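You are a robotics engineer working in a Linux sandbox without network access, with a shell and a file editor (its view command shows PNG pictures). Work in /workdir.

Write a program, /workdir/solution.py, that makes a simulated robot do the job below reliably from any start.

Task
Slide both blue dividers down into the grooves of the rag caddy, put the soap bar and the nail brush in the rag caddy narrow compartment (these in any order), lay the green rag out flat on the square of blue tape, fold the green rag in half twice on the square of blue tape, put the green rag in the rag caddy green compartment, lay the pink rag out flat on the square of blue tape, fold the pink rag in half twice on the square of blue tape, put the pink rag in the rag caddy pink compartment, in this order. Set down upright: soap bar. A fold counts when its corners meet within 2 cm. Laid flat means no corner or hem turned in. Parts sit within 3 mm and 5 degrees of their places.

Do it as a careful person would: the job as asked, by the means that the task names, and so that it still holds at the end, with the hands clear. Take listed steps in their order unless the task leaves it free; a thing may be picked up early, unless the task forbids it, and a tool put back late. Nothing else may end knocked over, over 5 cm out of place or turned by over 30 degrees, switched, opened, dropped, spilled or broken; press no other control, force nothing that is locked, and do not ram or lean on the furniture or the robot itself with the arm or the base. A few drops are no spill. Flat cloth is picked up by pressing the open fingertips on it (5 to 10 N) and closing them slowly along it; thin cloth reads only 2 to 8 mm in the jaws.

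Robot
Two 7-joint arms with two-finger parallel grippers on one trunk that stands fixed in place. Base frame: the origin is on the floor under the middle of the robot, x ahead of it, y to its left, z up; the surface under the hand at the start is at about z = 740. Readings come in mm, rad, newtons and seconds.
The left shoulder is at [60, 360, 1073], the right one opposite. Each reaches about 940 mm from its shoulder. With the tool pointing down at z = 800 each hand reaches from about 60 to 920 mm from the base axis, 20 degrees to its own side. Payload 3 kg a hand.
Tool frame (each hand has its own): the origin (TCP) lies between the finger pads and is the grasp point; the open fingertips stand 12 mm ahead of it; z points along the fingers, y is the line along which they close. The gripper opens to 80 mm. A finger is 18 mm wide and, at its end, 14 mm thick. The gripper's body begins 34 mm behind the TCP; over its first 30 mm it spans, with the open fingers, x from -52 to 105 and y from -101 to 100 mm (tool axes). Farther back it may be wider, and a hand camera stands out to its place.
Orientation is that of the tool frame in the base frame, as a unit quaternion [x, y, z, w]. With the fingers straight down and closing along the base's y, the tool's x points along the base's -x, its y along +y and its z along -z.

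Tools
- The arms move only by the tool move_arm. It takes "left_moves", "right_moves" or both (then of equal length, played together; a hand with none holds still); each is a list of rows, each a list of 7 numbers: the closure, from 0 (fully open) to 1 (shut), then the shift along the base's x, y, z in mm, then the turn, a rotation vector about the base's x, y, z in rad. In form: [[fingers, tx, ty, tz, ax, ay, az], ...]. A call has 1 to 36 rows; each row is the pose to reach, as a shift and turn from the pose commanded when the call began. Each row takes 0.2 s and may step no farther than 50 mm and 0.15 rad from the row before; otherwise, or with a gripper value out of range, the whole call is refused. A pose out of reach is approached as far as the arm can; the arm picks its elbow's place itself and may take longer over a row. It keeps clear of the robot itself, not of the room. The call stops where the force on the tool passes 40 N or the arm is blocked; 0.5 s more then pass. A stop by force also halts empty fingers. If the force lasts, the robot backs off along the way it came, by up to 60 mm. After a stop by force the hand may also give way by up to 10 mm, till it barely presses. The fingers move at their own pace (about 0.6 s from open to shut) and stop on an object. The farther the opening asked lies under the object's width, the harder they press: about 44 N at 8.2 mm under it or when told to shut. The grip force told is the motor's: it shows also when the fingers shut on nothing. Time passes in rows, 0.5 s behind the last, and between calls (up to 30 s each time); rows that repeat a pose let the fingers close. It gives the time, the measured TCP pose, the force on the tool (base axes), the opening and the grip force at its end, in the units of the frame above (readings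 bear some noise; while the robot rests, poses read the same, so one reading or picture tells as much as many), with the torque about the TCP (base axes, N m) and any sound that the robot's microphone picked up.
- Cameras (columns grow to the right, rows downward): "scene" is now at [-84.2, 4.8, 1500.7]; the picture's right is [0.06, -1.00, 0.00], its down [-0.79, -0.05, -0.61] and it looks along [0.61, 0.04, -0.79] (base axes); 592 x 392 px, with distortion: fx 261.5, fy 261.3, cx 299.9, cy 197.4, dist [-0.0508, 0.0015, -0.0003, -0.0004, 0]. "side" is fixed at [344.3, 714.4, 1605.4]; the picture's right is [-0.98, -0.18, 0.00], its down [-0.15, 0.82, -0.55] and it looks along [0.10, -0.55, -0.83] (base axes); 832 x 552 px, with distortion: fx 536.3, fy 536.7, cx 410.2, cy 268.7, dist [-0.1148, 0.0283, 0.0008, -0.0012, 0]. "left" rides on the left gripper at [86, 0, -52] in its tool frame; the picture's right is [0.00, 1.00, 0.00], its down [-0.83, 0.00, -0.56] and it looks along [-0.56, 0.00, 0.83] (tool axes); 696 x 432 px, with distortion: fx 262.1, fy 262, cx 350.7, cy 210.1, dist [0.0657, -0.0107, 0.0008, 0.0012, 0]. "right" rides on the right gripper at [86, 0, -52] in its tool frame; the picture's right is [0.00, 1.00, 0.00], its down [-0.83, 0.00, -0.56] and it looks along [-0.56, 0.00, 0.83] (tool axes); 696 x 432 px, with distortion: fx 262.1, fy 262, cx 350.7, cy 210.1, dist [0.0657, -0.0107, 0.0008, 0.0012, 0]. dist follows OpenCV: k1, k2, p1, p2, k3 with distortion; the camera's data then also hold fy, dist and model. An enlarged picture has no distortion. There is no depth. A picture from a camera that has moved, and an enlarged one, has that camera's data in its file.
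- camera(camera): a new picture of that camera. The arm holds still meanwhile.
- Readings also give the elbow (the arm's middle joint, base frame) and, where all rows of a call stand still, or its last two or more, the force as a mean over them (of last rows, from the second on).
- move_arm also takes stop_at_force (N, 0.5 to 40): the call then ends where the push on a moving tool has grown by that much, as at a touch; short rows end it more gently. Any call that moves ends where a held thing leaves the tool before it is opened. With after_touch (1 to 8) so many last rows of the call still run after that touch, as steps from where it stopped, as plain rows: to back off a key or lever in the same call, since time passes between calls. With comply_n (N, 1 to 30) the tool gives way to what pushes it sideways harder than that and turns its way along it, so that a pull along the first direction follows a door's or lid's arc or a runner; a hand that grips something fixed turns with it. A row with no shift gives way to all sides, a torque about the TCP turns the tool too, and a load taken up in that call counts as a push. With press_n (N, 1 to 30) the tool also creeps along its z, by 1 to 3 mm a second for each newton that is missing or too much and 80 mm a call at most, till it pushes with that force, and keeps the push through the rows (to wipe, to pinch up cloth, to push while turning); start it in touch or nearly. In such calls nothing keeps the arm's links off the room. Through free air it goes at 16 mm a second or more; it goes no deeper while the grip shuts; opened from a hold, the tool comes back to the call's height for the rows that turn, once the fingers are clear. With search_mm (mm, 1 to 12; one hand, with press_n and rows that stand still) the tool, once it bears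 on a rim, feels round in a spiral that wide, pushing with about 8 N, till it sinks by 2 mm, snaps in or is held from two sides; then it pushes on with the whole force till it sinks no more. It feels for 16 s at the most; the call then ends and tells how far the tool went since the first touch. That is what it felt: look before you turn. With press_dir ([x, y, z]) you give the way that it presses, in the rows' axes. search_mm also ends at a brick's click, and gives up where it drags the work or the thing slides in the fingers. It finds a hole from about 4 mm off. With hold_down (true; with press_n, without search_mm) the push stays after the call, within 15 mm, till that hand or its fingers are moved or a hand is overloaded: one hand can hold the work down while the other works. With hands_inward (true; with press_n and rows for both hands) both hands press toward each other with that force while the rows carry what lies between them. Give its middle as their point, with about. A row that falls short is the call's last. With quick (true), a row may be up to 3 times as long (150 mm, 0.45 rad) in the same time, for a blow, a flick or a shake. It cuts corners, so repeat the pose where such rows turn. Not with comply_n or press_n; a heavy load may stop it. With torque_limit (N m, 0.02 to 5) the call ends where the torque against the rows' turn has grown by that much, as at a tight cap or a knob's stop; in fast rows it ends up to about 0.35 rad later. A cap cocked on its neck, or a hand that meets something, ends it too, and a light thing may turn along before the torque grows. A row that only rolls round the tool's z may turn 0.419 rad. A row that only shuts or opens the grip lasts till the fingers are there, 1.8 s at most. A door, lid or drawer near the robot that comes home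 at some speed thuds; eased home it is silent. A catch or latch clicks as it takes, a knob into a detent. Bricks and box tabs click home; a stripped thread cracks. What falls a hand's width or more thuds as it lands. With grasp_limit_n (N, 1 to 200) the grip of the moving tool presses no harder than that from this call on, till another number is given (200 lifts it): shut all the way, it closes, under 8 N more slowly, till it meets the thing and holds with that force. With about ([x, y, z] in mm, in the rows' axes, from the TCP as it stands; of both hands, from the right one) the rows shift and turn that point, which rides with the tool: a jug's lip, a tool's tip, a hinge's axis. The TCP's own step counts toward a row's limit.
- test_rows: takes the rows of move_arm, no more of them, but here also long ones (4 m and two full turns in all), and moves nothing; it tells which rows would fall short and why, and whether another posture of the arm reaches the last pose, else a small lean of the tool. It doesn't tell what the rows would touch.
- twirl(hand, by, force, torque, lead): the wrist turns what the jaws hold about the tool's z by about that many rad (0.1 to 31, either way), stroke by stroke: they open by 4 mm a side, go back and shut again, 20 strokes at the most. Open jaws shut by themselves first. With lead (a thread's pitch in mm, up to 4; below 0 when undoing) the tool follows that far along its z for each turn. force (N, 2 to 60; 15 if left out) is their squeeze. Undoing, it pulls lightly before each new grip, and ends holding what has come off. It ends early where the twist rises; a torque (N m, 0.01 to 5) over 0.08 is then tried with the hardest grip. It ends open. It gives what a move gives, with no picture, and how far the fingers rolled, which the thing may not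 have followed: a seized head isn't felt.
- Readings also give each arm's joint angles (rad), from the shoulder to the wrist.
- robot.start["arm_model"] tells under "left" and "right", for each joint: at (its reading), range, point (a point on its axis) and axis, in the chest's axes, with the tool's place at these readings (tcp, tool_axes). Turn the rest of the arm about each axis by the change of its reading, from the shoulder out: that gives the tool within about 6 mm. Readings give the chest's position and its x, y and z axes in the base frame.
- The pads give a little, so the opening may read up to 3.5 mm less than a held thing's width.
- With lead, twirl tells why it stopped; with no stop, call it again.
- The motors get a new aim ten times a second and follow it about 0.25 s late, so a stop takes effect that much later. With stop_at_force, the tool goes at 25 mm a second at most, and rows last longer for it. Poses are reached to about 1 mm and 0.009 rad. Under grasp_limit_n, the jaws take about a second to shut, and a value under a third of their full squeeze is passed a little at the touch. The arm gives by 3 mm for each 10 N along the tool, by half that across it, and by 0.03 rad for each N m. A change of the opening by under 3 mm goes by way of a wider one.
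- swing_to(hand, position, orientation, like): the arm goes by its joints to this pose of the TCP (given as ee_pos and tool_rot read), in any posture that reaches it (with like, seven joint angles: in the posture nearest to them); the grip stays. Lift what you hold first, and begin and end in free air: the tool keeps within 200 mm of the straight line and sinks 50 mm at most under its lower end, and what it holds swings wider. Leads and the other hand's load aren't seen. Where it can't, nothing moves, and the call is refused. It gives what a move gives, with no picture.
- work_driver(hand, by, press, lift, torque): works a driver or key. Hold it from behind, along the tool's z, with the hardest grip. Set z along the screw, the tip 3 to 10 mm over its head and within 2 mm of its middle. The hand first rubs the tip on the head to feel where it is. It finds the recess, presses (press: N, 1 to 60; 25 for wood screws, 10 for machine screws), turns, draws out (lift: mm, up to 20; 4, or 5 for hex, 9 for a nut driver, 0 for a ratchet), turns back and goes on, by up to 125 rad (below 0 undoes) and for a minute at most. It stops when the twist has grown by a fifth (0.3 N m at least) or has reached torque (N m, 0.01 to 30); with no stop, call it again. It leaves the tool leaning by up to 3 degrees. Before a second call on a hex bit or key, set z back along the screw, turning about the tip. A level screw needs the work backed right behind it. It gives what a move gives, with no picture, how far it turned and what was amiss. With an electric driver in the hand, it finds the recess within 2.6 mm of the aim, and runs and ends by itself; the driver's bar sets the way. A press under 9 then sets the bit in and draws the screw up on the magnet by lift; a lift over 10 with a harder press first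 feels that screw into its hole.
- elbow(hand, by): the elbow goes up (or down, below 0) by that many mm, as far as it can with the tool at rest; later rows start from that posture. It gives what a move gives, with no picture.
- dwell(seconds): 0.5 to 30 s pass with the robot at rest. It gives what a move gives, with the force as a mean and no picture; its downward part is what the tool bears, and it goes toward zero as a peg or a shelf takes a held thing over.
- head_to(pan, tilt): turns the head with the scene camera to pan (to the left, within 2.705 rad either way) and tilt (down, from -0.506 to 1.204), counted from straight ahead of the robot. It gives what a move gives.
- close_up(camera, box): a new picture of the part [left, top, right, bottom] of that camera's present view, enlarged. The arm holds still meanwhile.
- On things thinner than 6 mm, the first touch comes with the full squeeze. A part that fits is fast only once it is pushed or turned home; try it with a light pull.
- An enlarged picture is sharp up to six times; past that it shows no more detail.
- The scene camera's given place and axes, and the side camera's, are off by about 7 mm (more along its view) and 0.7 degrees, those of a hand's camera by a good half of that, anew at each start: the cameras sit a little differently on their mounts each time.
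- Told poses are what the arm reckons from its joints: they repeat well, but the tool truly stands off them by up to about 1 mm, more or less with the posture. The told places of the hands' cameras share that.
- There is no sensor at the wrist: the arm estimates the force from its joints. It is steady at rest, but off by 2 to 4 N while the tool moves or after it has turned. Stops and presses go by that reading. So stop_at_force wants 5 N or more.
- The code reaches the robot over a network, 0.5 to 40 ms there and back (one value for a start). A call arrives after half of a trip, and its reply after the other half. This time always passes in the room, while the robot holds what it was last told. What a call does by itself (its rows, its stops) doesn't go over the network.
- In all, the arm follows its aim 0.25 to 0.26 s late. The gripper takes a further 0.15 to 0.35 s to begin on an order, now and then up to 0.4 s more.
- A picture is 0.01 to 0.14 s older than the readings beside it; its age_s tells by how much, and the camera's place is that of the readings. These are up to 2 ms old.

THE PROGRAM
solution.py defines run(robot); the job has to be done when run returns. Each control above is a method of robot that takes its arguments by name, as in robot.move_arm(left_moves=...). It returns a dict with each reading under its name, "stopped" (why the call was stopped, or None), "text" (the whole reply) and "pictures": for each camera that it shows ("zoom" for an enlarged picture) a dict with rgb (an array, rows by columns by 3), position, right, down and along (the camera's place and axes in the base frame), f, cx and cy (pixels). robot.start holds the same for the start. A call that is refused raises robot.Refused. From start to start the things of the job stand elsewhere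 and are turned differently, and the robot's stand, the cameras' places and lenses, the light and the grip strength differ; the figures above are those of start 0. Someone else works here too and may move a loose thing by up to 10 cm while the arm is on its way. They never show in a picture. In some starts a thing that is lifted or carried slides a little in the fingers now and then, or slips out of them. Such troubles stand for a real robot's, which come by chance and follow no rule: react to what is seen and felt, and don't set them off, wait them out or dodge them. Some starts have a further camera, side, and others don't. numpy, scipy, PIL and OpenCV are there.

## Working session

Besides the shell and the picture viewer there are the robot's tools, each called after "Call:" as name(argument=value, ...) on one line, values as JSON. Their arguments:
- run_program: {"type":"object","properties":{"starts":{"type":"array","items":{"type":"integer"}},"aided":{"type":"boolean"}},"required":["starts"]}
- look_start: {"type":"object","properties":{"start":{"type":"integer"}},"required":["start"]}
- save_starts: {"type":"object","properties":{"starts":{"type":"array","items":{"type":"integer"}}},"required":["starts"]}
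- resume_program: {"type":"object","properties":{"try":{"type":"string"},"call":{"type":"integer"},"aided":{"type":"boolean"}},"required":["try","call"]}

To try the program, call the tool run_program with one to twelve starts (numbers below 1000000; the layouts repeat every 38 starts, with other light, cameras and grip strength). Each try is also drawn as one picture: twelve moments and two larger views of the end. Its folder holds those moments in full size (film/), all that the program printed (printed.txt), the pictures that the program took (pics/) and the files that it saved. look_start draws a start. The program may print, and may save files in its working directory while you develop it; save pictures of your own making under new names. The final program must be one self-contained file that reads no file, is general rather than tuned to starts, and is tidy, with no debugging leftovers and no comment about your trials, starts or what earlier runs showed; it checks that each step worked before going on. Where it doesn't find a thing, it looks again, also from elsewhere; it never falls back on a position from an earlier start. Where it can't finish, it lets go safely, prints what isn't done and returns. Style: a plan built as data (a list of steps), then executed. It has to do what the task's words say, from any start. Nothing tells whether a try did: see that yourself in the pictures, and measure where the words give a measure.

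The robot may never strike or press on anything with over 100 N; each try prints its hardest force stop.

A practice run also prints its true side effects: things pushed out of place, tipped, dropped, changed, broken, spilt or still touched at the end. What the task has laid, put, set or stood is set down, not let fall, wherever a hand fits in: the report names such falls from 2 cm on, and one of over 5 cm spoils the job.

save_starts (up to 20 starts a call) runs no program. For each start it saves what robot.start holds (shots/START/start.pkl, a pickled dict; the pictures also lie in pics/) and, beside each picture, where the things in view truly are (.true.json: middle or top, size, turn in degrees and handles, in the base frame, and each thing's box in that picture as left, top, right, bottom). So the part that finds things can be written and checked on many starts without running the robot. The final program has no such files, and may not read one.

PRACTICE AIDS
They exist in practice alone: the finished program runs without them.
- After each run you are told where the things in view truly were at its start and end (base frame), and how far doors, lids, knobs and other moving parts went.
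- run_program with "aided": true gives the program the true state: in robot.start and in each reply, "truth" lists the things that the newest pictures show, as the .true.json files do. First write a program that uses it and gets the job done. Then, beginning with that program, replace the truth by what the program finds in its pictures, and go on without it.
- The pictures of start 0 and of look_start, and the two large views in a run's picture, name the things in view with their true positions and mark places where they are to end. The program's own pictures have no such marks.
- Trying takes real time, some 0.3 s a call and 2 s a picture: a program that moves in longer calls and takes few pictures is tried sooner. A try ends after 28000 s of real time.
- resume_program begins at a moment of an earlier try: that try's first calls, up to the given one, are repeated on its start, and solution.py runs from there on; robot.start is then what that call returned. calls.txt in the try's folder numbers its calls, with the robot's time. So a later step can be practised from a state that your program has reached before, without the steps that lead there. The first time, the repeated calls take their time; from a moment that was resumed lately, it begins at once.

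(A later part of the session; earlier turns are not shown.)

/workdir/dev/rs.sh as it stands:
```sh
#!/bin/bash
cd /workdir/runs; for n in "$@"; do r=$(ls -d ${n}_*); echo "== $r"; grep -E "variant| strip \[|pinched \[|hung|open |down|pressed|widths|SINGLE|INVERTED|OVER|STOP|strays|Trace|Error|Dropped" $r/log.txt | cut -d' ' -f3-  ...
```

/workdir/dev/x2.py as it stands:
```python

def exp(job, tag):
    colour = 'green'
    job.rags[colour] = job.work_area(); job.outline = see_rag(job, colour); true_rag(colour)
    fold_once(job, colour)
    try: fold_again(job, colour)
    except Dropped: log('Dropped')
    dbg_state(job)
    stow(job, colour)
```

```bash
cd /workdir/dev; cat xlib.py x2.py res.sh res_run.py rs.sh b.sh dbg.py p9_plan.py p9_run.py plan_full.py | cut -c1-200
```

```text
def variant(count):
    import os
    try:
        n = int(open('/workdir/dev/counter').read()); open('/workdir/dev/counter', 'w').write(str(n + 1))
    except Exception as e:
        log('no counter', type(e).__name__); n = int.from_bytes(os.urandom(2), 'big')
    return n % count


def corners_now(job, colour):
    job.rig.look('scene')
    return np.array(_G['truth'][colour + ' rag']['own_corners'])


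def shot(job, tag, centre, half=(110, 170, 120), camera='scene'):
    rig = job.rig
    v = rig.zoom(camera, box_corners(vec(*half), centre))
    im = np.ascontiguousarray(v.rgb[..., ::-1].astype(np.uint8)); cv2.putText(im, tag, (4, im.shape[0] - 8), 0, 0.9, (0, 255, 255), 2)
    cv2.imwrite(dbg_name('shot'), im)


def hand_shot(job, hand, tag):
    v = job.rig.look(hand)
    im = np.ascontiguousarray(v.rgb[..., ::-1].astype(np.uint8)); cv2.putText(im, tag, (4, im.shape[0] - 8), 0, 0.9, (0, 255, 255), 2)
    cv2.imwrite(dbg_name('shot'), im)
    return v


def tell(tag, colour, pose):
    c = np.array(_G['truth'][colour + ' rag']['own_corners'])
    own = to_own(pose, c) - (0, 0, TABLE)
    log(tag, own.round().astype(int).tolist(), 'top', _G['truth'][colour + ' rag']['top_z'])
    return own


def zigzag(job, colour, depth=42, gap=56, push=2.0, arc=0.5, back=6, wide=60, shots=True):
    rig, hem = job.rig, hem_of_strip(job.outline, colour)
    insets = {"left": -108.0, "right": -20.0}
    yaws = {"left": 0.0, "right": math.pi}
    rig.look('scene'); own = tell('strip', colour, hem)
    held = np.argsort(own[:, 1])[:2]; tail = np.argsort(own[:, 1])[2:]
    end = own[held, :2].mean(axis=0)
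    pinch(rig, {h: (to_world(hem, vec(insets[h], end[1] + depth)), yaws[h] + hem[2]) for h in HANDS}, gap, -0.38, push, (2.0, 20))
    hand_shot(job, 'right', 'pinched'); tell('pinched', colour, hem)
    x, y = hem[0], job.square[1] - 50
    hang = RAG - depth
    carry(rig, {h: [height(TABLE + 60, pace=25), Aim((x + insets[h], y - 20, TABLE + hang + 20), yaws[h], pace=35),
                    Aim((None, y - 70, None), gentle=True)] for h in HANDS}, rest=2)
    hand_shot(job, 'right', 'hung'); tell('hung', colour, vec(x, y - 70, 0))
    ramp = ((-70, hang + 5), (30, hang - 45), (HALF + 25, HALF - depth + 15))
    carry(rig, {h: [Aim((None, y + dy, TABLE + dz), pace=30) for dy, dz in ramp] for h in HANDS}, rest=1)
    views = [hand_shot(job, h, 'tail') for h in HANDS]; keep(views, 'tail')
    own = tell('tail', colour, vec(x, y, 0))
    goal = own[tail, :2].mean(axis=0) + (x, y) - (end[0], -depth)
    reach = HALF - depth
    path = [(reach, reach + 12)] + [(reach * (1 - s), 12 + reach * ((1 - arc) * (1 - s) + arc * math.sqrt(1 - s * s))) for s in (0.35, 0.7)]
    carry(rig, {h: [Aim((goal[0] + insets[h], goal[1] + dy, TABLE + 12 + dz - 8), pace=20) for dy, dz in path] for h in HANDS}, rest=1)
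    hand_shot(job, 'right', 'over'); own = tell('over', colour, vec(x, y, 0))
    goal = own[tail, :2].mean(axis=0) + (x, y) - (end[0], -depth)
    level = touch_level(-0.38) + 1
    carry(rig, {h: [Aim((goal[0] + insets[h], goal[1] - back, level + 22), pace=12), Aim((None, goal[1], level + 7), pace=6)] for h in HANDS})
    press(rig, {h: goal + (insets[h], 0) for h in HANDS}, level)
    say(rig, 'down'); hand_shot(job, 'right', 'down'); tell('down', colour, vec(x, y, 0))
    rig.move({h: [Aim(gap=wide)] for h in HANDS})
    rig.move({h: [height(TABLE + 80, pace=20)] for h in HANDS})
    hand_shot(job, 'right', 'open'); tell('open', colour, vec(x, y, 0))
    dbg_spread('ZIGZAG', colour)
    shot(job, 'end', vec(x - 66, y + 66, TABLE), (90, 90, 10))


def inverted(job, colour, gap=80, push=2.0, off=(0, 0), pre=0.5, insets=(-108.0, -20.0), shots=True, rows=1):
    rig, hem = job.rig, hem_of_strip(job.outline, colour)
    insets = dict(zip(HANDS, insets)); off = dict(zip(HANDS, off))
    yaws = {"left": 0.0, "right": math.pi}
    tell('strip', colour, hem)
    grips = {h: (to_world(hem, vec(insets[h], off[h])), yaws[h] + hem[2]) for h in HANDS}
    hover(rig, grips, gap, -0.38)
    press(rig, {h: grips[h][0] for h in HANDS}, touch_level(-0.38) - push)
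    log('pressed', [rig.force(h)[2] for h in HANDS])
    rig.move({h: [Aim(gap=0, rows=rows)] for h in HANDS})
    log('widths', [rig.width(h) for h in HANDS])
    hand_shot(job, 'right', 'pinched'); tell('pinched', colour, hem)
    y = job.square[1]; top = 148 - (gap - 56) / 2
    carry(rig, {h: [height(TABLE + 60, pace=25), height(TABLE + top, pace=35),
                    Aim((hem[0] + insets[h], y - 130, None), yaws[h], roll=-SIGN[h] * pre, pace=30)] for h in HANDS}, rest=2)
    hand_shot(job, 'right', 'hung'); tell('hung', colour, vec(hem[0], y - 130, 0)); log('widths', [rig.width(h) for h in HANDS])
    ramp = ((-130, top - 14, pre), (20, top - 46, pre), (80, 70 - (gap - 56) / 4, 0.9 * pre), (110, 32, 0.1))
    carry(rig, {h: [Aim((None, y + dy, TABLE + dz), roll=-SIGN[h] * roll, pace=25) for dy, dz, roll in ramp] for h in HANDS})
    rig.move({h: [Aim(gap=24)] for h in HANDS})
    rig.move({h: [height(TABLE + 80, roll=0, pace=20)] for h in HANDS})
    hand_shot(job, 'right', 'open'); tell('open', colour, vec(hem[0], y, 0))
    dbg_spread('INVERTED', colour)
    rig.move({h: [Aim((hem[0] + insets[h] - SIGN[h] * 44, y + 90 + SIGN[h] * 150, TABLE + 190))] for h in HANDS})


def from_far(job, tag, centre, z=40):
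    rig = job.rig
    rig.travel('right', centre + (120, 0), TABLE + z + 40, math.pi, -0.3, gap=80)
    hand_shot(job, 'right', tag)


def single(job, colour, gap=80, push=1.0, at_x=-66, off=0, pre=0.5):
    rig, hem = job.rig, hem_of_strip(job.outline, colour)
    tell('strip', colour, hem)
    xy = to_world(hem, vec(at_x, off))
    hover(rig, {'left': (xy, hem[2])}, gap)
    press(rig, {'left': xy}, TOUCH - push + 2)
    log('pressed', rig.force('left')[2])
    rig.go('left', Aim(gap=0))
    log('widths', rig.width('left'))
    hand_shot(job, 'left', 'pinched'); tell('pinched', colour, hem)
    y = job.square[1]; top = 146 - (gap - 56) / 2
    carry(rig, {'left': [height(TABLE + 60, pace=25), height(TABLE + top + 8, pace=35), Aim((None, y - 130, None), 0, pace=30)]}, rest=2)
    hand_shot(job, 'left', 'hung'); tell('hung', colour, vec(hem[0], y - 130, 0)); log('widths', rig.width('left'))
    ramp = ((-130, top, pre), (-130, top - 14, pre), (20, top - 46, pre), (80, 70 - (gap - 56) / 4, 0.9 * pre), (110, 32, 0.1))
    carry(rig, {'left': [Aim((None, y + dy, TABLE + dz), roll=-roll, pace=25) for dy, dz, roll in ramp]})
    rig.go('left', Aim(gap=24))
    rig.go('left', height(TABLE + 80, roll=0, pace=20))
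    hand_shot(job, 'left', 'open'); tell('open', colour, vec(hem[0], y, 0))
    dbg_spread('SINGLE', colour)


def squeeze(job, colour, width=126, gap=24, up=32, z=0.0, pitch=0.0):
    rig = job.rig
    job.rags[colour] = rectangle(110, 110, np.array(_G['truth'][colour + ' rag']['centre'][:2]))
    pack = see_rag(job, colour); dbg_top(pack.top, 'shot', [], [], colour)
    y = pack.extent(vec(0, 1))[0] + up
    band = pack.body[np.abs(pack.body[:, 1] - y - 5) < 30, 0]
    low, high = np.percentile(band, (0.2, 99.8)); x = (low + high) / 2
    log('band', round(high - low, 1))
    yaws = {"left": 0.0, "right": math.pi}
    wide = (high - low) / 2 + 9 + 9
    rig.move({h: [Aim((x - SIGN[h] * (wide + 20), y + SIGN[h] * 90, TABLE + 190), yaws[h], pitch, 0, gap), Aim((x - SIGN[h] * wide, y, TABLE + 70)), height(TOUCH + 6, pace=25), height(TOUCH + z, pace=
    say(rig, 'fence')
    rig.move({h: [Aim((x - SIGN[h] * (width / 2 + 9), None, None), pace=4)] for h in HANDS}, rest=1)
    hand_shot(job, 'right', 'squeezed'); tell('squeezed', colour, vec(x, y, 0))
    rig.move({h: [Aim((x - SIGN[h] * (wide), None, None), pace=6), height(TABLE + 70)] for h in HANDS}, rest=1)
    hand_shot(job, 'right', 'freed'); tell('freed', colour, vec(x, y, 0))
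    dbg_spread('SQUEEZED', colour)


def inv2(job, colour, gap=80, push=6.0, off=(0, 0), pre=0.5, insets=(-114.0, -18.0), rows=1, end=(125, 34), last=0.5):
    rig, hem = job.rig, hem_of_strip(job.outline, colour)
    insets = dict(zip(HANDS, insets)); off = dict(zip(HANDS, off))
    yaws = {"left": 0.0, "right": math.pi}
    tell('strip', colour, hem)
    grips = {h: (to_world(hem, vec(insets[h], off[h])), yaws[h] + hem[2]) for h in HANDS}
    hover(rig, grips, gap, -0.38)
    press(rig, {h: grips[h][0] for h in HANDS}, touch_level(-0.38) - push)
    log('pressed', [rig.force(h) for h in HANDS], [rig.reading[h + '_torque'] for h in HANDS])
    log(rig.move({h: [Aim(gap=0, rows=rows)] for h in HANDS}, rest=int(rows > 1)))
    log('widths', [rig.width(h) for h in HANDS], [rig.force(h) for h in HANDS])
    hand_shot(job, 'right', 'pinched'); tell('pinched', colour, hem)
    y = job.square[1] - 15; top = 148 - (gap - 56) / 2
    carry(rig, {h: [height(TABLE + 60, pace=25), height(TABLE + top, pace=35),
                    Aim((hem[0] + insets[h], y - 130, None), yaws[h], roll=-SIGN[h] * pre, pace=30)] for h in HANDS}, rest=2)
    hand_shot(job, 'right', 'hung'); tell('hung', colour, vec(hem[0], y - 130, 0)); log('widths', [rig.width(h) for h in HANDS])
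    ramp = ((-130, top - 14, pre), (20, top - 46, pre), (80, 70 - (gap - 56) / 4, pre), (*end, last))
    carry(rig, {h: [Aim((None, y + dy, TABLE + dz), roll=-SIGN[h] * roll, pace=25) for dy, dz, roll in ramp] for h in HANDS})
    hand_shot(job, 'right', 'down'); tell('down', colour, vec(hem[0], y, 0))
    rig.move({h: [Aim(gap=24)] for h in HANDS})
    rig.move({h: [Aim((None, y + end[0] + 40, TABLE + 55), pace=12), height(TABLE + 90, roll=0, pace=20)] for h in HANDS})
    hand_shot(job, 'right', 'open'); tell('open', colour, vec(hem[0], y, 0))
    dbg_spread('INVERTED', colour)
    shot(job, 'end', vec(hem[0] - 66, y + 66, TABLE), (90, 90, 10))


def top_shot(job, tag, colour):
    job.rig.park(); job.rig.look('scene')
    job.rags[colour] = rectangle(110, 110, np.array(_G['truth'][colour + ' rag']['centre'][:2]))
    pack = see_rag(job, colour); dbg_top(pack.top, 'shot ' + tag, [], [], colour)
    return pack


def funnel(job, colour, length=168, gap=44, back=30, lean=-0.38):
    rig = job.rig
    pack = top_shot(job, 'before', colour)
    way = unit(vec(1, -1))
    heel = vec(pack.extent(vec(1, 0))[0] + 4, pack.extent(vec(0, 1))[1] - 4)
    pose = np.r_[heel, 0]
    tell('before', colour, pose); log('diag', np.array(pack.extent(way)) - heel @ way)
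    heel = heel + way * (pack.extent(way)[0] - heel @ way)
    yaws = {'left': -math.pi / 4, 'right': 3 * math.pi / 4}
    goal = {'left': heel + way * (back / 2 - 9 - 6), 'right': heel + way * (length + 9 - gap / 2)}
    start = {'left': goal['left'] - 14 * way, 'right': goal['right'] + 42 * way}
    pitch = {'left': lean, 'right': 0}; gaps = {'left': back, 'right': gap}
    rig.move({h: [Aim(at(start[h] - SIGN[h] * 40 * way, TABLE + 190), yaws[h], pitch[h], 0, gaps[h]), Aim(at(start[h], TABLE + 70)),
                  height(touch_level(pitch[h]) + 6, pace=25), height(touch_level(pitch[h]) - 0.3, pace=3)] for h in HANDS}, rest=1)
    say(rig, 'fence'); hand_shot(job, 'right', 'fence')
    rig.move({h: [Aim((*goal[h], None), pace=5)] for h in HANDS}, rest=1)
    say(rig, 'in'); hand_shot(job, 'right', 'squeezed'); tell('squeezed', colour, pose)
    rig.move({h: [Aim((*(goal[h] - SIGN[h] * 22 * way), None), pace=8), height(TABLE + 70)] for h in HANDS}, rest=1)
    hand_shot(job, 'right', 'freed'); tell('freed', colour, pose)
    top_shot(job, 'after', colour)
    dbg_spread('FUNNEL', colour)


def over(job, colour, at_x=-55, inside=30, gap=44, dent=True, slack=6, short=10, lean=0.0, push=0.5):
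    rig, hem = job.rig, hem_of_strip(job.outline, colour)
    own = tell('strip', colour, hem)
    half = 131
    if dent:
        xy = to_world(hem, vec(-122, 0))
        hover(rig, {'right': (xy, math.pi + hem[2])}, 0)
        press(rig, {'right': xy}, TOUCH - 1); say(rig, 'dent', 'right')
        rig.go('right', height(TABLE + 45, pace=20))
    grip = vec(at_x, half - inside + gap / 2)
    xy = to_world(hem, grip)
    rig.go('right', Aim(at(xy, TABLE + 45), math.pi + hem[2], 0, 0.05, gap), rest=1)
    press(rig, {'right': xy}, TOUCH - push + 0.5); say(rig, 'pressed', 'right')
    rig.go('right', Aim(gap=0)); say(rig, 'pinched', 'right')
    hand_shot(job, 'right', 'pinched'); tell('pinched', colour, hem)
    R = half - inside - slack
    arc = lambda t, r=R: Aim(at(to_world(hem, vec(at_x, r * math.cos(t))), TOUCH + 8 + r * math.sin(t)), roll=lean * (t / math.pi), pace=20)
    carry(rig, {'right': [arc(t) for t in np.linspace(0.3, QUARTER, 5)]}, rest=1)
    hand_shot(job, 'right', 'top'); tell('top', colour, hem)
    carry(rig, {'right': [arc(t, R + (slack + short) * (t - QUARTER) / QUARTER) for t in np.linspace(QUARTER, math.pi - 0.12, 6)[1:]]}, rest=1)
    hand_shot(job, 'right', 'down'); tell('down', colour, hem)
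    rig.go('right', Aim(gap=30), rest=1)
    hand_shot(job, 'right', 'open'); tell('open', colour, hem)
    rig.go('right', Aim(rig.place('right') + (0, -55, 0), pace=8), height(TABLE + 70, roll=0), rest=1)
    hand_shot(job, 'right', 'wiped'); tell('wiped', colour, hem)
    dbg_spread('OVER', colour)
    top_shot(job, 'end', colour)


def over2(job, colour, at_x=-38, inside=34, gap=48, still=1.0, slack=6, beyond=4, push=0.5, wipe=(30, 55), dent=True):
    rig, hem = job.rig, hem_of_strip(job.outline, colour)
    own = tell('strip', colour, hem)
    half = 131; a = np.argsort(own[:, 1])[:2]
    yaw = math.pi + hem[2]
    if dent:
        xy = to_world(hem, vec(-122, 0))
        hover(rig, {'right': (xy, yaw)}, 0)
        press(rig, {'right': xy}, TOUCH - 1)
        rig.go('right', height(TABLE + 45, pace=20))
    grip = vec(at_x, half - inside + gap / 2)
    xy = to_world(hem, grip)
    rig.go('right', Aim(at(xy, TABLE + 45), yaw, 0, 0.06, gap), rest=1)
    press(rig, {'right': xy}, TOUCH - push + 0.5); say(rig, 'pressed', 'right')
    grip[1] -= still * (gap / 2 - 2)
    rig.go('right', Aim(gap=gap - 4), Aim((*to_world(hem, grip), None), gap=0, rows=8), rest=2); say(rig, 'pinched', 'right')
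    hand_shot(job, 'right', 'pinched'); own = tell('pinched', colour, hem)
    goal = own[a, :2].mean(axis=0) + (at_x + 4, inside + beyond)
    centre, R = (grip + goal) / 2, (grip - goal) / 2
    arc = lambda t: Aim(at(to_world(hem, centre + R * math.cos(t)), TOUCH + 10 + (norm(R) - slack) * math.sin(t)), roll=0, pace=20)
    carry(rig, {'right': [arc(t) for t in np.linspace(0.3, QUARTER, 5)]}, rest=1)
    hand_shot(job, 'right', 'top'); tell('top', colour, hem)
    carry(rig, {'right': [arc(t) for t in np.linspace(QUARTER, math.pi - 0.06, 6)[1:]]}, rest=1)
    hand_shot(job, 'right', 'down'); tell('down', colour, hem); log('tcp', to_own(hem, rig.place('right')))
    rig.go('right', Aim(gap=wipe[0]), rest=1)
    tell('open', colour, hem)
    rig.go('right', Aim(rig.place('right') + (0, -wipe[1], 0), pace=8), height(TABLE + 70, roll=0), rest=1)
    hand_shot(job, 'right', 'wiped'); tell('wiped', colour, hem)
    dbg_spread('OVER', colour)
    top_shot(job, 'end', colour)

< truncated lines 259-527 >
...placed):
    ts = _G['truth'].get('dividers', []) if name == 'divider' else [_G['truth'][name]] if name in _G['truth'] else []
    t = min(ts, key=lambda t: norm(t['centre'] - placed[:3, 3])) if ts else None
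    log(tag, name, _G.get('fit'), placed[:3, 3], 'tilt', round(math.degrees(math.acos(min(1, placed[2, 2]))), 1), *(['err', placed[:3, 3] - t['centre'], 'true tilt', t['tilt']] if t else []))
def say(rig, tag, *hands):
    log(tag, *[f"| {h[0]} p{rig.place(h)} y{math.degrees(rig.state(h)[3]):.1f} F{rig.force(h)} w{rig.width(h)}" for h in hands or HANDS])
def true_rag(colour):
    t = _G['truth'].get(colour + ' rag')
    if not t: return None
    c = np.array(t['own_corners'])
    log('      TRUE', colour, c.astype(int).tolist(), 'sides', np.round(np.linalg.norm(c - np.roll(c, -1, 0), axis=1)).astype(int).tolist(), 'open', t['lies_open'], 'top', t['top_z'])
    return c
def dbg_top(top, tag, lines=(), dots=(), colour=None):
    im = np.ascontiguousarray(np.clip(top.rgb * top.seen[..., None], 0, 255).astype(np.uint8)[::-1, ::-1, ::-1])
    def px(P):
        c = top.cells(np.array(P)); return np.rint(np.stack([top.seen.shape[1] - 1 - c[..., 1], top.seen.shape[0] - 1 - c[..., 0]], -1)).astype(np.int32)
    for l in lines: cv2.polylines(im, [px(l)], True, (255, 255, 255), 1)
    for d in dots: cv2.circle(im, tuple(px(d).tolist()), 4, (0, 0, 255), -1)
    t = _G['truth'].get(str(colour) + ' rag')
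    for i, c in enumerate(t['own_corners'] if t else []):
        cv2.circle(im, tuple(px(c).tolist()), 3, (0, 0, 0), 1); cv2.putText(im, str(i), tuple((px(c) + 4).tolist()), 0, 0.45, (0, 0, 0))
    _G['n'] += 1
    cv2.putText(im, f"{_G['n']} {tag}", (4, im.shape[0] - 6), 0, 0.6, (0, 255, 255), 2)
    cv2.imwrite(f"d{_G['n']:02d}_{tag.split()[0]}.jpg", im)
def keep(views, tag, **more):
    out = [dict(rgb=v.rgb.astype(np.uint8), camera=v.camera, view=dict(position=v.place, right=v.axes[0], down=v.axes[1], along=v.axes[2], f=v.focal[0], fy=v.focal[1], cx=v.centre[0], cy=v.centre[1], 
    _G['n'] += 1
    pickle.dump(out, open(f"k{_G['n']:02d}_{tag}.pkl", 'wb'))
def dbg_state(job):
    rig = job.rig
    st = dict(fix={k: v.tolist() for k, v in rig.fix.items()}, wood={k: v.tolist() for k, v in rig.wood.items()}, gap=rig.gap,
              square=None if job.square is None else job.square.tolist(), things=[(None if t.pose is None else t.pose.tolist(), None if t.home is None else t.home.tolist()) for t in (job.caddy, job.bo
    _G.setdefault('states', {})[_G['calls']] = st
    pickle.dump(_G['states'], open('states.pkl', 'wb'))
def dbg_name(tag, ext='jpg'):
    _G['n'] += 1
    return f"d{_G['n']:02d}_{tag}.{ext}"
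def dbg_outline(o, colour, corners, hems):
    c = true_rag(colour)
    cc = [k.point for k in o.corners() if k.flaw < 1]
    err = [] if c is None else [np.round(min((p - k[:2] for k in c), key=norm)).astype(int).tolist() for p in cc]
    log(f'OUTLINE area {o.area / RAG ** 2:.3f} corners {len(cc)} err {err} hems {len(hems)} flat {corners is not None}')
    dbg_top(o.top, f'outline {o.area / RAG ** 2:.2f} h{len(hems)}', [], cc, colour)
    pickle.dump(dict(rgb=o.top.rgb.astype(np.uint8), tint=o.top.tint.astype(np.float16), low=o.top.low, truth=c, colour=colour), open(f"d{_G['n']:02d}_top.pkl", 'wb'))
def dbg_scan(profiles, fit, colour):
    tr = []
    for p in profiles:
        if p.truth:
            k = np.array(p.truth['own_corners']); tr.append(to_own(p.pose, k[np.argmin(k[:, 2])]))
    log('SCAN length', round(HANG_Z - fit.x[2]), 'tip', fit.x, 'miss', np.abs(fit.fun).max().round(1), *(['true', np.mean(tr, 0), np.ptp(tr, axis=0), 'corner drops', np.sort(HANG_Z - k[:, 2]).astype(i
    ims = []
    for p in profiles:
        im = np.ascontiguousarray(np.clip(p.rgb, 0, 255).astype(np.uint8)[::-1, :, ::-1])
        cv2.drawContours(im, cv2.findContours(p.mask[::-1].astype(np.uint8), cv2.RETR_EXTERNAL, cv2.CHAIN_APPROX_NONE)[0], -1, (255, 255, 255), 1)
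        ims.append(im[:, 70:-70])
    im = np.zeros((300, 200, 3), np.uint8)
    for dz, col in ((56, (0, 0, 200)), (36, (0, 160, 0)), (17, (255, 80, 0))):
        for c in section(profiles, fit.x, dz): cv2.circle(im, (int(100 + c[0]), int(150 - c[1])), 1, col, -1)
    for e, w in hems_of(section(profiles, fit.x, 56)): cv2.line(im, (int(100 + e[0]), int(150 - e[1])), (int(100 + e[0] + 20 * w[0]), int(150 - e[1] - 20 * w[1])), (255, 255, 255))
    cv2.circle(im, (100, 150), 2, (0, 255, 255), -1); cv2.circle(im, (int(100 + fit.x[0]), int(150 - fit.x[1])), 2, (255, 255, 255), -1)
    name = dbg_name('scan'); cv2.imwrite(name, np.hstack(ims + [im]))
    pickle.dump([{k: (v.astype(np.uint8) if k == 'rgb' else v) for k, v in p.__dict__.items()} for p in profiles], open(name[:-3] + 'pkl', 'wb'))
def dbg_took(rig, free, colour, before, profile, goal, miss):
    after = rig.look(free); t = _G['truth'].get(colour + ' rag')
    log('TOOK', free, 'w', rig.width(free), 'miss', miss, 'off', rig.place(free) - goal, 'corners at', np.sort(np.linalg.norm(np.array(t['own_corners']) - rig.place(free), axis=1)).astype(int) if t el
    ims = [cv2.resize(v.rgb[::-1, 150:-150, ::-1].astype(np.uint8), (275, 300)) for v in (before, after)]
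    cv2.imwrite(dbg_name('took'), np.hstack([np.ascontiguousarray(np.clip(profile.rgb, 0, 255).astype(np.uint8)[::-1, 70:-70, ::-1])] + ims))
def dbg_side(rig, middle):
    v = rig.zoom('scene', box_corners(vec(10, 200, 160), middle - (0, 0, 130)))
    cv2.imwrite(dbg_name('spread'), v.rgb[..., ::-1].astype(np.uint8))
def dbg_corner(colour, before, after):
    t = _G['truth'].get(colour + ' rag')
    if t: log('   corner err scene', *[min((p - np.array(k[:2]) for k in t['own_corners']), key=norm) for p in (before, after)])
def dbg_spread(tag, colour, pose=None, own=(0, 0)):
    t = _G['truth'].get(colour + ' rag')
    if not t: return
    c = np.array(t['own_corners']); c = c if pose is None else to_own(pose, c) - (*own, TABLE)
    c = c[np.argsort(c[:, 2])]
    log(tag, colour, 'spread', np.linalg.norm(c[:, None] - c[None], axis=2).max().round(1), c.round().astype(int).tolist(), 'top', t['top_z'], 'open', t['lies_open'])
def dbg_strip(o, colour, pose, own, sides):
    t = _G['truth'].get(colour + ' rag')
    if t:
        c = to_own(pose, np.array(t['own_corners'])) - (0, sides.mean(), TABLE); c = c[np.lexsort((c[:, 2], c[:, 1] > 0))]
        log('FOLD1 miss', c[1] - c[0], c[3] - c[2], 'corners', c.round().astype(int).tolist(), 'top', t['top_z'])
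    log('   strip slant', round(pose[2], 3), 'x', np.percentile(own[:, 0], (0.5, 99.5)), 'y', np.ptp(sides).round(1), 'area', round(o.area / RAG ** 2, 3))
    dbg_top(o.top, 'strip', [], [], colour)
    pickle.dump(dict(rgb=o.top.rgb.astype(np.uint8), tint=o.top.tint.astype(np.float16), low=o.top.low, step=o.top.step, truth=t, colour=colour), open(f"d{_G['n']:02d}_strip.pkl", 'wb'))
def dbg_pack(o, colour):
    ex, ey = o.extent(vec(1, 0)), o.extent(vec(0, 1))
    dbg_spread('FOLD2', colour, vec(ex[1], ey[0], 0))
    log('   pack', np.ptp(ex).round(1), np.ptp(ey).round(1), 'area', round(o.area / RAG ** 2, 3))
    dbg_top(o.top, 'pack', [], [], colour)
    pickle.dump(dict(rgb=o.top.rgb.astype(np.uint8), tint=o.top.tint.astype(np.float16), low=o.top.low, step=o.top.step, truth=_G['truth'].get(colour + ' rag'), colour=colour), open(f"d{_G['n']:02d}_p
def dbg_drop(job, hold):
    if not _G.get('drops'): return
    rng = _G.setdefault('rng', np.random.default_rng(int(abs(job.rig.robot.start['left_ee_pos'][0] * 10))))
    _G.setdefault('which', [job.dividers[rng.integers(2)], (job.brush, job.soap)[rng.integers(2)]])
    part = hold.part
    if part not in _G['which']: return
    _G['which'].remove(part)
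    hold.lift()
    own = (0, GROOVES[job.dividers.index(part)]) if part.half is DIVIDER else (0, NARROW)
    goal = part.standing(job.caddy.pose, own, 0 if part.half is DIVIDER else QUARTER)
    share = rng.choice([0.0, 0.3, 0.5, 0.8, 1.0])
    here = job.rig.state('left'); there = hold.aim(goal, 72).after(here)
    s = here + share * (there - here)
    hold.go(Aim(s[:3], s[3], rng.uniform(-0.3, 0.3), rng.uniform(-0.25, 0.25)))
    job.rig.go('left', Aim(gap=60), rest=2)
    log('DELIBERATE', part.name, share)
    raise Dropped
def dbg_found(part, placed, strength, sights):
    ts = _G['truth'].get('dividers', []) if part.name == 'divider' else [_G['truth'][part.name]] if part.name in _G['truth'] else []
    t = min(ts, key=lambda t: norm(t['centre'] - placed[:3, 3])) if ts else None
    long = placed[:3, int(np.argmax(part.half))]
    log('FOUND', part.name, round(strength, 2), placed[:3, 3], 'up', placed[2, :3].round(2).tolist(), 'yaw', round(math.degrees(bearing(long))), *(['err', placed[:3, 3] - t['centre'], 'true yaw', t['y
    ims = []
    for view, picture in sights:
        im = np.ascontiguousarray(view.rgb[..., ::-1].astype(np.uint8)); c = np.rint(view.project(carried(placed, box_corners(part.half)))).astype(int)
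        for i, j in itertools.combinations(range(8), 2):
            if i ^ j in (1, 2, 4): cv2.line(im, tuple(c[i].tolist()), tuple(c[j].tolist()), (0, 0, 255), 1)
        ims.append(im[:, 100:-100])
    cv2.imwrite(dbg_name('found'), np.vstack([np.hstack(ims[:2]), np.hstack(ims[2:])]))
    keep([v for v, _ in sights], 'found', part=part.name, caddy=_G['job'].caddy.pose, board=_G['job'].board.pose, square=_G['job'].square)
def dbg_end(job):
    for colour in MATS: dbg_spread('END', colour, job.caddy.pose, (0, MATS[colour]))
def dbg_tips(rig, tag, colour, pose):
    v = rig.look('right'); t = _G['truth'].get(colour + ' rag')
    keep([v], tag, colour=colour)
    if t:
        own = to_own(pose, np.array(t['own_corners'])) - (0, 0, TABLE)
        if tag == 'pinched': _G['order'] = np.lexsort((own[:, 0] * np.sign(-own[:, 1]), own[:, 1] < 0))
        log('  ', tag, own[_G.get('order', range(4))].round().astype(int).tolist())


# ---------------------------------------------------------------- the plan

# If a step fails, the work is taken up again back steps before it, till the step has had its tries.
Step = collections.namedtuple("Step", "title action arguments back tries", defaults=((), 0, 2))


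def take_stock(job):
    survey(job, job.caddy, job.board)
    for colour in MATS:
        sight_rag(job, colour)


def make_plan(job):
    plan = [
        Step("find the square of tape", find_square),
        Step("find the caddy, the board and the rags", take_stock),
        Step("slide the caddy clear of the square", place_caddy),
        Step("bring the board within reach", fetch_board),
        Step("measure the caddy", learn_caddy),
        Step("slide the first divider into its grooves", install, (job.dividers[0], seat_divider, GROOVES[0])),
        Step("slide the second divider into its grooves", install, (job.dividers[1], seat_divider, GROOVES[1])),
        Step("put the nail brush in the narrow compartment", install, (job.brush, stand_brush, -22.0)),
        Step("stand the soap bar in the narrow compartment", install, (job.soap, stand_soap, 33.0)),
    ]
    for colour in ("green", "pink"):
        plan += [
            Step(f"lay the {colour} rag out flat", lay_flat, (colour,)),
            Step(f"fold the {colour} rag in half", fold_once, (colour,), 1, 6),
            Step(f"fold the {colour} rag in half again", fold_again, (colour,), 2, 6),
            Step(f"put the {colour} rag in its compartment", stow, (colour,), 3, 4),
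        ]
    return plan + [Step("slide the board and the caddy back", put_back)]


def let_go(job, step):
    """Sets down whatever the hands hold after a step has failed, and takes them away."""
    if step.action in (lay_flat, fold_once, fold_again, stow):
        set_down_cloth(job)
        job.rags.pop(step.arguments[0], None)
    elif step.action is install:
        empty_hands(job)
    else:
        open_hands(job.rig, HANDS, 80)
    job.rig.park()


def attempt(job, action, *arguments):
    """Runs an action. Returns what went wrong, or None."""
    try:
        action(job, *arguments)
    except Dropped:
        log('SETBACK', action.__name__, job.rig.width('left'), job.rig.width('right'))  #D
        return "the thing slipped, or did not come to lie as it should"
    except Exception as error:
        import traceback; log('TROUBLE' if isinstance(error, Trouble) else 'CRASH ' + traceback.format_exc(), error)  #D
        return str(error) or type(error).__name__
    return None


def run(robot):
    dbg_truth(robot.start)  #D
    job = Job(robot)
    _G['job'] = job  #D
    plan, failures, index = make_plan(job), collections.Counter(), 0
    while index < len(plan):
        step = plan[index]
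        log('=====', step.title); dbg_state(job)  #D
        fault = attempt(job, step.action, *step.arguments)
        if fault is None:
            index += 1
            continue
        attempt(job, let_go, step)
        failures[index] += 1
        if failures[index] >= step.tries:
            print(f"Stopped at '{step.title}': {fault}.")
            print("Not done:", "; ".join(later.title for later in plan[index:-1] or plan[-1:]) + ".")
            if index < len(plan) - 1 and attempt(job, put_back):
                print(f"Also not done: {plan[-1].title}.")
            break
        index -= step.back
    job.rig.park()
    job.rig.look('scene'); log('done'); dbg_end(job)  #D
_run = run  #D
def run(robot):  #D
    try: _run(robot)  #D
    except Cap: pass  #D


# ---------------------------------------------------------------- the plan

# If a step fails, the work is taken up again back steps before it, till the step has had its tries.
Step = collections.namedtuple("Step", "title action arguments back tries", defaults=((), 0, 2))


def take_stock(job):
    survey(job, job.caddy, job.board)
    for colour in MATS:
        sight_rag(job, colour)


def make_plan(job):
    plan = [
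        Step("find the square of tape", find_square),
        Step("find the caddy, the board and the rags", take_stock),
        Step("slide the caddy clear of the square", place_caddy),
        Step("bring the board within reach", fetch_board),
        Step("measure the caddy", learn_caddy),
        Step("slide the first divider into its grooves", install, (job.dividers[0], seat_divider, GROOVES[0])),
        Step("slide the second divider into its grooves", install, (job.dividers[1], seat_divider, GROOVES[1])),
        Step("put the nail brush in the narrow compartment", install, (job.brush, stand_brush, -22.0)),
        Step("stand the soap bar in the narrow compartment", install, (job.soap, stand_soap, 33.0)),
    ]
    for colour in ("green", "pink"):
        plan += [
            Step(f"lay the {colour} rag out flat", lay_flat, (colour,)),
            Step(f"fold the {colour} rag in half", fold_once, (colour,), 1, 6),
            Step(f"fold the {colour} rag in half again", fold_again, (colour,), 2, 6),
            Step(f"put the {colour} rag in its compartment", stow, (colour,), 3, 4),
        ]
    return plan + [Step("slide the board and the caddy back", put_back)]
_G['cap'] = 1450
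```

```bash
cd /workdir/dev; cat x2.py res.sh res_run.py rs.sh b.sh t_s.py | cut -c1-220; head -22 dbg.py | cut -c1-220
```

```text
def exp(job, tag):
    colour = 'green'
    job.rags[colour] = job.work_area(); job.outline = see_rag(job, colour); true_rag(colour)
    fold_once(job, colour)
    try: fold_again(job, colour)
    except Dropped: log('Dropped')
    dbg_state(job)
    stow(job, colour)
#!/bin/bash
cd /workdir/dev; e=$1; shift; python3 mkres.py "$@" > res_run.py; python3 build.py p1_base.py dbg.py p2_rig.py p3_fit.py p4_cal.py p5_slide.py p6_parts.py p6_recover.py $(ls p7_*.py p8_*.py 2>/dev/null) xlib.py $e res_ru
_STATES = {313.4: ('036:2:158', {'fix': {'left': [0.004706589255412701, -0.0010571253733147833, 0.0054523829142139385, -0.110120632370593, -0.2100926912242362, 2.2557035482488224], 'right': [0.0052096464170807814, -0.001

def run(robot):
    dbg_truth(robot.start)
    job = Job(robot); rig = job.rig
    tag, st = _STATES[min(_STATES, key=lambda t: abs(t - robot.start['clock']))]
    rig.fix = {k: np.array(v) for k, v in st['fix'].items()}; rig.wood = {k: np.array(v) for k, v in st['wood'].items()}
    job.square = np.array(st['square'])
    rig.gap = {h: (0.0 if rig.reading[h + '_grip_force'] > 5 else rig.width(h)) for h in HANDS}
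    for t, (p, h) in zip((job.caddy, job.board), st['things']):
        t.pose, t.home = (None if v is None else np.array(v) for v in (p, h))
    rig.look('scene'); dbg_state(job); _G['states']['local'] = 1 if 0 else None; del _G['states']['local']
    try: exp(job, tag)
    except Exception:
        import traceback; log(traceback.format_exc()); print('CRASH')
    log('done')

#!/bin/bash
cd /workdir/runs; for n in "$@"; do r=$(ls -d ${n}_*); echo "== $r"; grep -E "variant| strip \[|pinched \[|hung|open |down|pressed|widths|SINGLE|INVERTED|OVER|STOP|strays|Trace|Error|Dropped" $r/log.txt | cut -d' ' -f3- 
#!/bin/bash
cd /workdir/dev; python3 build.py p1_base.py dbg.py p2_rig.py p3_fit.py p4_cal.py p5_slide.py p6_parts.py p6_recover.py $(ls p7_*.py p8_*.py 2>/dev/null) ${1:-p9_plan.py} p9_run.py
import glob,cv2,numpy as np,re,sys
w=int(sys.argv[1]); rows=[]
for r in sys.argv[2:]:
    fs=sorted(glob.glob(f'/workdir/runs/{r}_start*/d*_shot.jpg'),key=lambda f:int(re.search(r'/d(\d+)_',f)[1]))
    ims=[]
    for f in fs:
        im=cv2.imread(f)
        if im.shape[1]==696:
            lab=im[-36:,:200].copy(); im=np.ascontiguousarray(im[::-1,::-1][:330,100:600]); im[-36:,:200]=lab
        ims.append(cv2.resize(im,(w,int(w*0.66)),interpolation=cv2.INTER_AREA))
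    rows.append(np.hstack(ims))
W=max(r.shape[1] for r in rows)
cv2.imwrite('/tmp/m.png',np.vstack([np.pad(r,((0,0),(0,W-r.shape[1]),(0,0))) for r in rows]))


import time, pickle
_log = open('log.txt', 'w')
_arms = open('arms.txt', 'w')
_G = {'n': 0, 'truth': {}, 'clock': 0, 'calls': 0}
np.set_printoptions(precision=1, suppress=True, linewidth=200)
def log(*a):
    print(f"{_G['clock']:.0f}s c{_G['calls']}", *a, file=_log, flush=True)
class Cap(BaseException): pass
def dbg_reply(rig, control, reply):
    if reply.get('clock', 0) > _G.get('cap', 1e9): log('CAP'); print('CAP'); raise Cap
    _G['calls'] += 1
    _G['clock'] = reply.get('clock', _G['clock'])
    if reply.get('stopped'): log('   STOP', reply['stopped'][8:75])
    extra = [l for l in reply['text'].split('\n') if control == 'move_arm' and not l.startswith(('clock', 'left_', 'right_', 'chest', 'head', 'left joints', 'right joints', 'stopped', 'hardest', 'stops so'))]
    if extra: log('   TEXT', ' | '.join(extra)[:220])
    dbg_truth(reply)
    if control in ('move_arm', 'elbow', 'swing_to'):
        print(_G['calls'], control, *[f"{h[0]} {rig.place(h).round().astype(int).tolist()} e{np.round(reply[h + '_elbow']).astype(int).tolist()} s{rig.arms[h].elbow(rig.joints(h))[1]:.0f} q{rig.joints(h).round(2).tolist(
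def dbg_truth(reply):
    if reply.get('truth'):
```

```bash
cd /workdir/dev; sed -n '/^class Aim/,/^class Arm/p' p2_rig.py | head -60; grep -n "def " p2_rig.py; grep -n "^[A-Z_, ]* = " p1_base.py p2_rig.py | cut -c1-170
```

```text
class Aim:
    """A waypoint of one hand; what is left out stays as it is.

    pace is the longest step of a row, and rows the least count of them; a gentle move starts and ends softly."""

    def __init__(self, place=None, yaw=None, pitch=None, roll=None, gap=None, pace=48.0, rows=1, gentle=False):
        self.values = list([None] * 3 if place is None else place) + [yaw, pitch, roll, gap]
        self.pace, self.rows, self.gentle = pace, rows, gentle

    def after(self, before):
        return np.array([b if v is None else v for v, b in zip(self.values, before)], float)


def height(z, **options):
    return Aim((None, None, z), **options)


def parking(hand):
    return vec(580, SIGN[hand] * 385, TABLE + 410)


class Arm:
10:def reach_of(hand, xy):
14:def reaches(hand, xy, near=NEAREST, far=FARTHEST):
18:def within_reach(hand, xy):
23:def eased(hand, xy, radius=NEAREST):
29:def middle_yaw(hand, xy):
34:def wrist_room(hand, xy, yaw):
38:def easy_yaw(hand, xy, yaw, period=math.pi):
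44:def facing(hand):
49:def lean(hand, xy, yaw):
57:def attitude(yaw, pitch, roll):
62:def angles_of(axes):
72:    def __init__(self, place=None, yaw=None, pitch=None, roll=None, gap=None, pace=48.0, rows=1, gentle=False):
76:    def after(self, before):
80:def height(z, **options):
84:def parking(hand):
91:    def __init__(self, start, hand):
98:    def chain(self, joints):
107:    def follow(self, joints, tool):
113:    def elbow(self, joints):
119:    def manages(self, *states):
130:    def cramped(self, joints):
133:    def strays(self, joints, wall):
141:    def __init__(self, robot):
154:    def place(self, hand):
157:    def tool(self, hand):
160:    def force(self, hand):
163:    def twist(self, hand):
167:    def width(self, hand):
170:    def joints(self, hand):
173:    def state(self, hand):
179:    def call(self, control, **arguments):
186:    def clear_rows(self, hand, track):
202:    def move(self, paths, rest=0, **options):
232:    def go(self, hand, *aims, **options):
235:    def aim_at(self, hand, tool, **options):
240:    def travel(self, hand, xy, z, yaw, pitch=0.0, roll=0.0, gap=None, pace=48.0):
253:    def park(self, *hands):
268:    def look(self, camera):
273:    def zoom(self, camera, points):
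285:    def overview(self, low, high):
p1_base.py:15:HANDS = ("left", "right")
p1_base.py:16:OTHER = {"left": "right", "right": "left"}
p1_base.py:17:SIGN = {"left": 1.0, "right": -1.0}
p1_base.py:18:SHOULDER = {"left": np.array([60.0, 360.0]), "right": np.array([60.0, -360.0])}
p1_base.py:19:TABLE = 740.0
p1_base.py:20:TIP = 12.0
p1_base.py:21:TOUCH = TABLE + TIP
p1_base.py:22:DOWN = np.diag([-1.0, 1.0, -1.0])
p1_base.py:23:QUARTER = math.pi / 2
p2_rig.py:5:NEAREST, FARTHEST, STRETCHED = 340.0, 770.0, 795.0
p2_rig.py:6:TRAVEL = TABLE + 150
p2_rig.py:7:AT_EASE = [-0.4, -0.1, 0.4, 2.0, 0.0, 1.3, -0.1]
```

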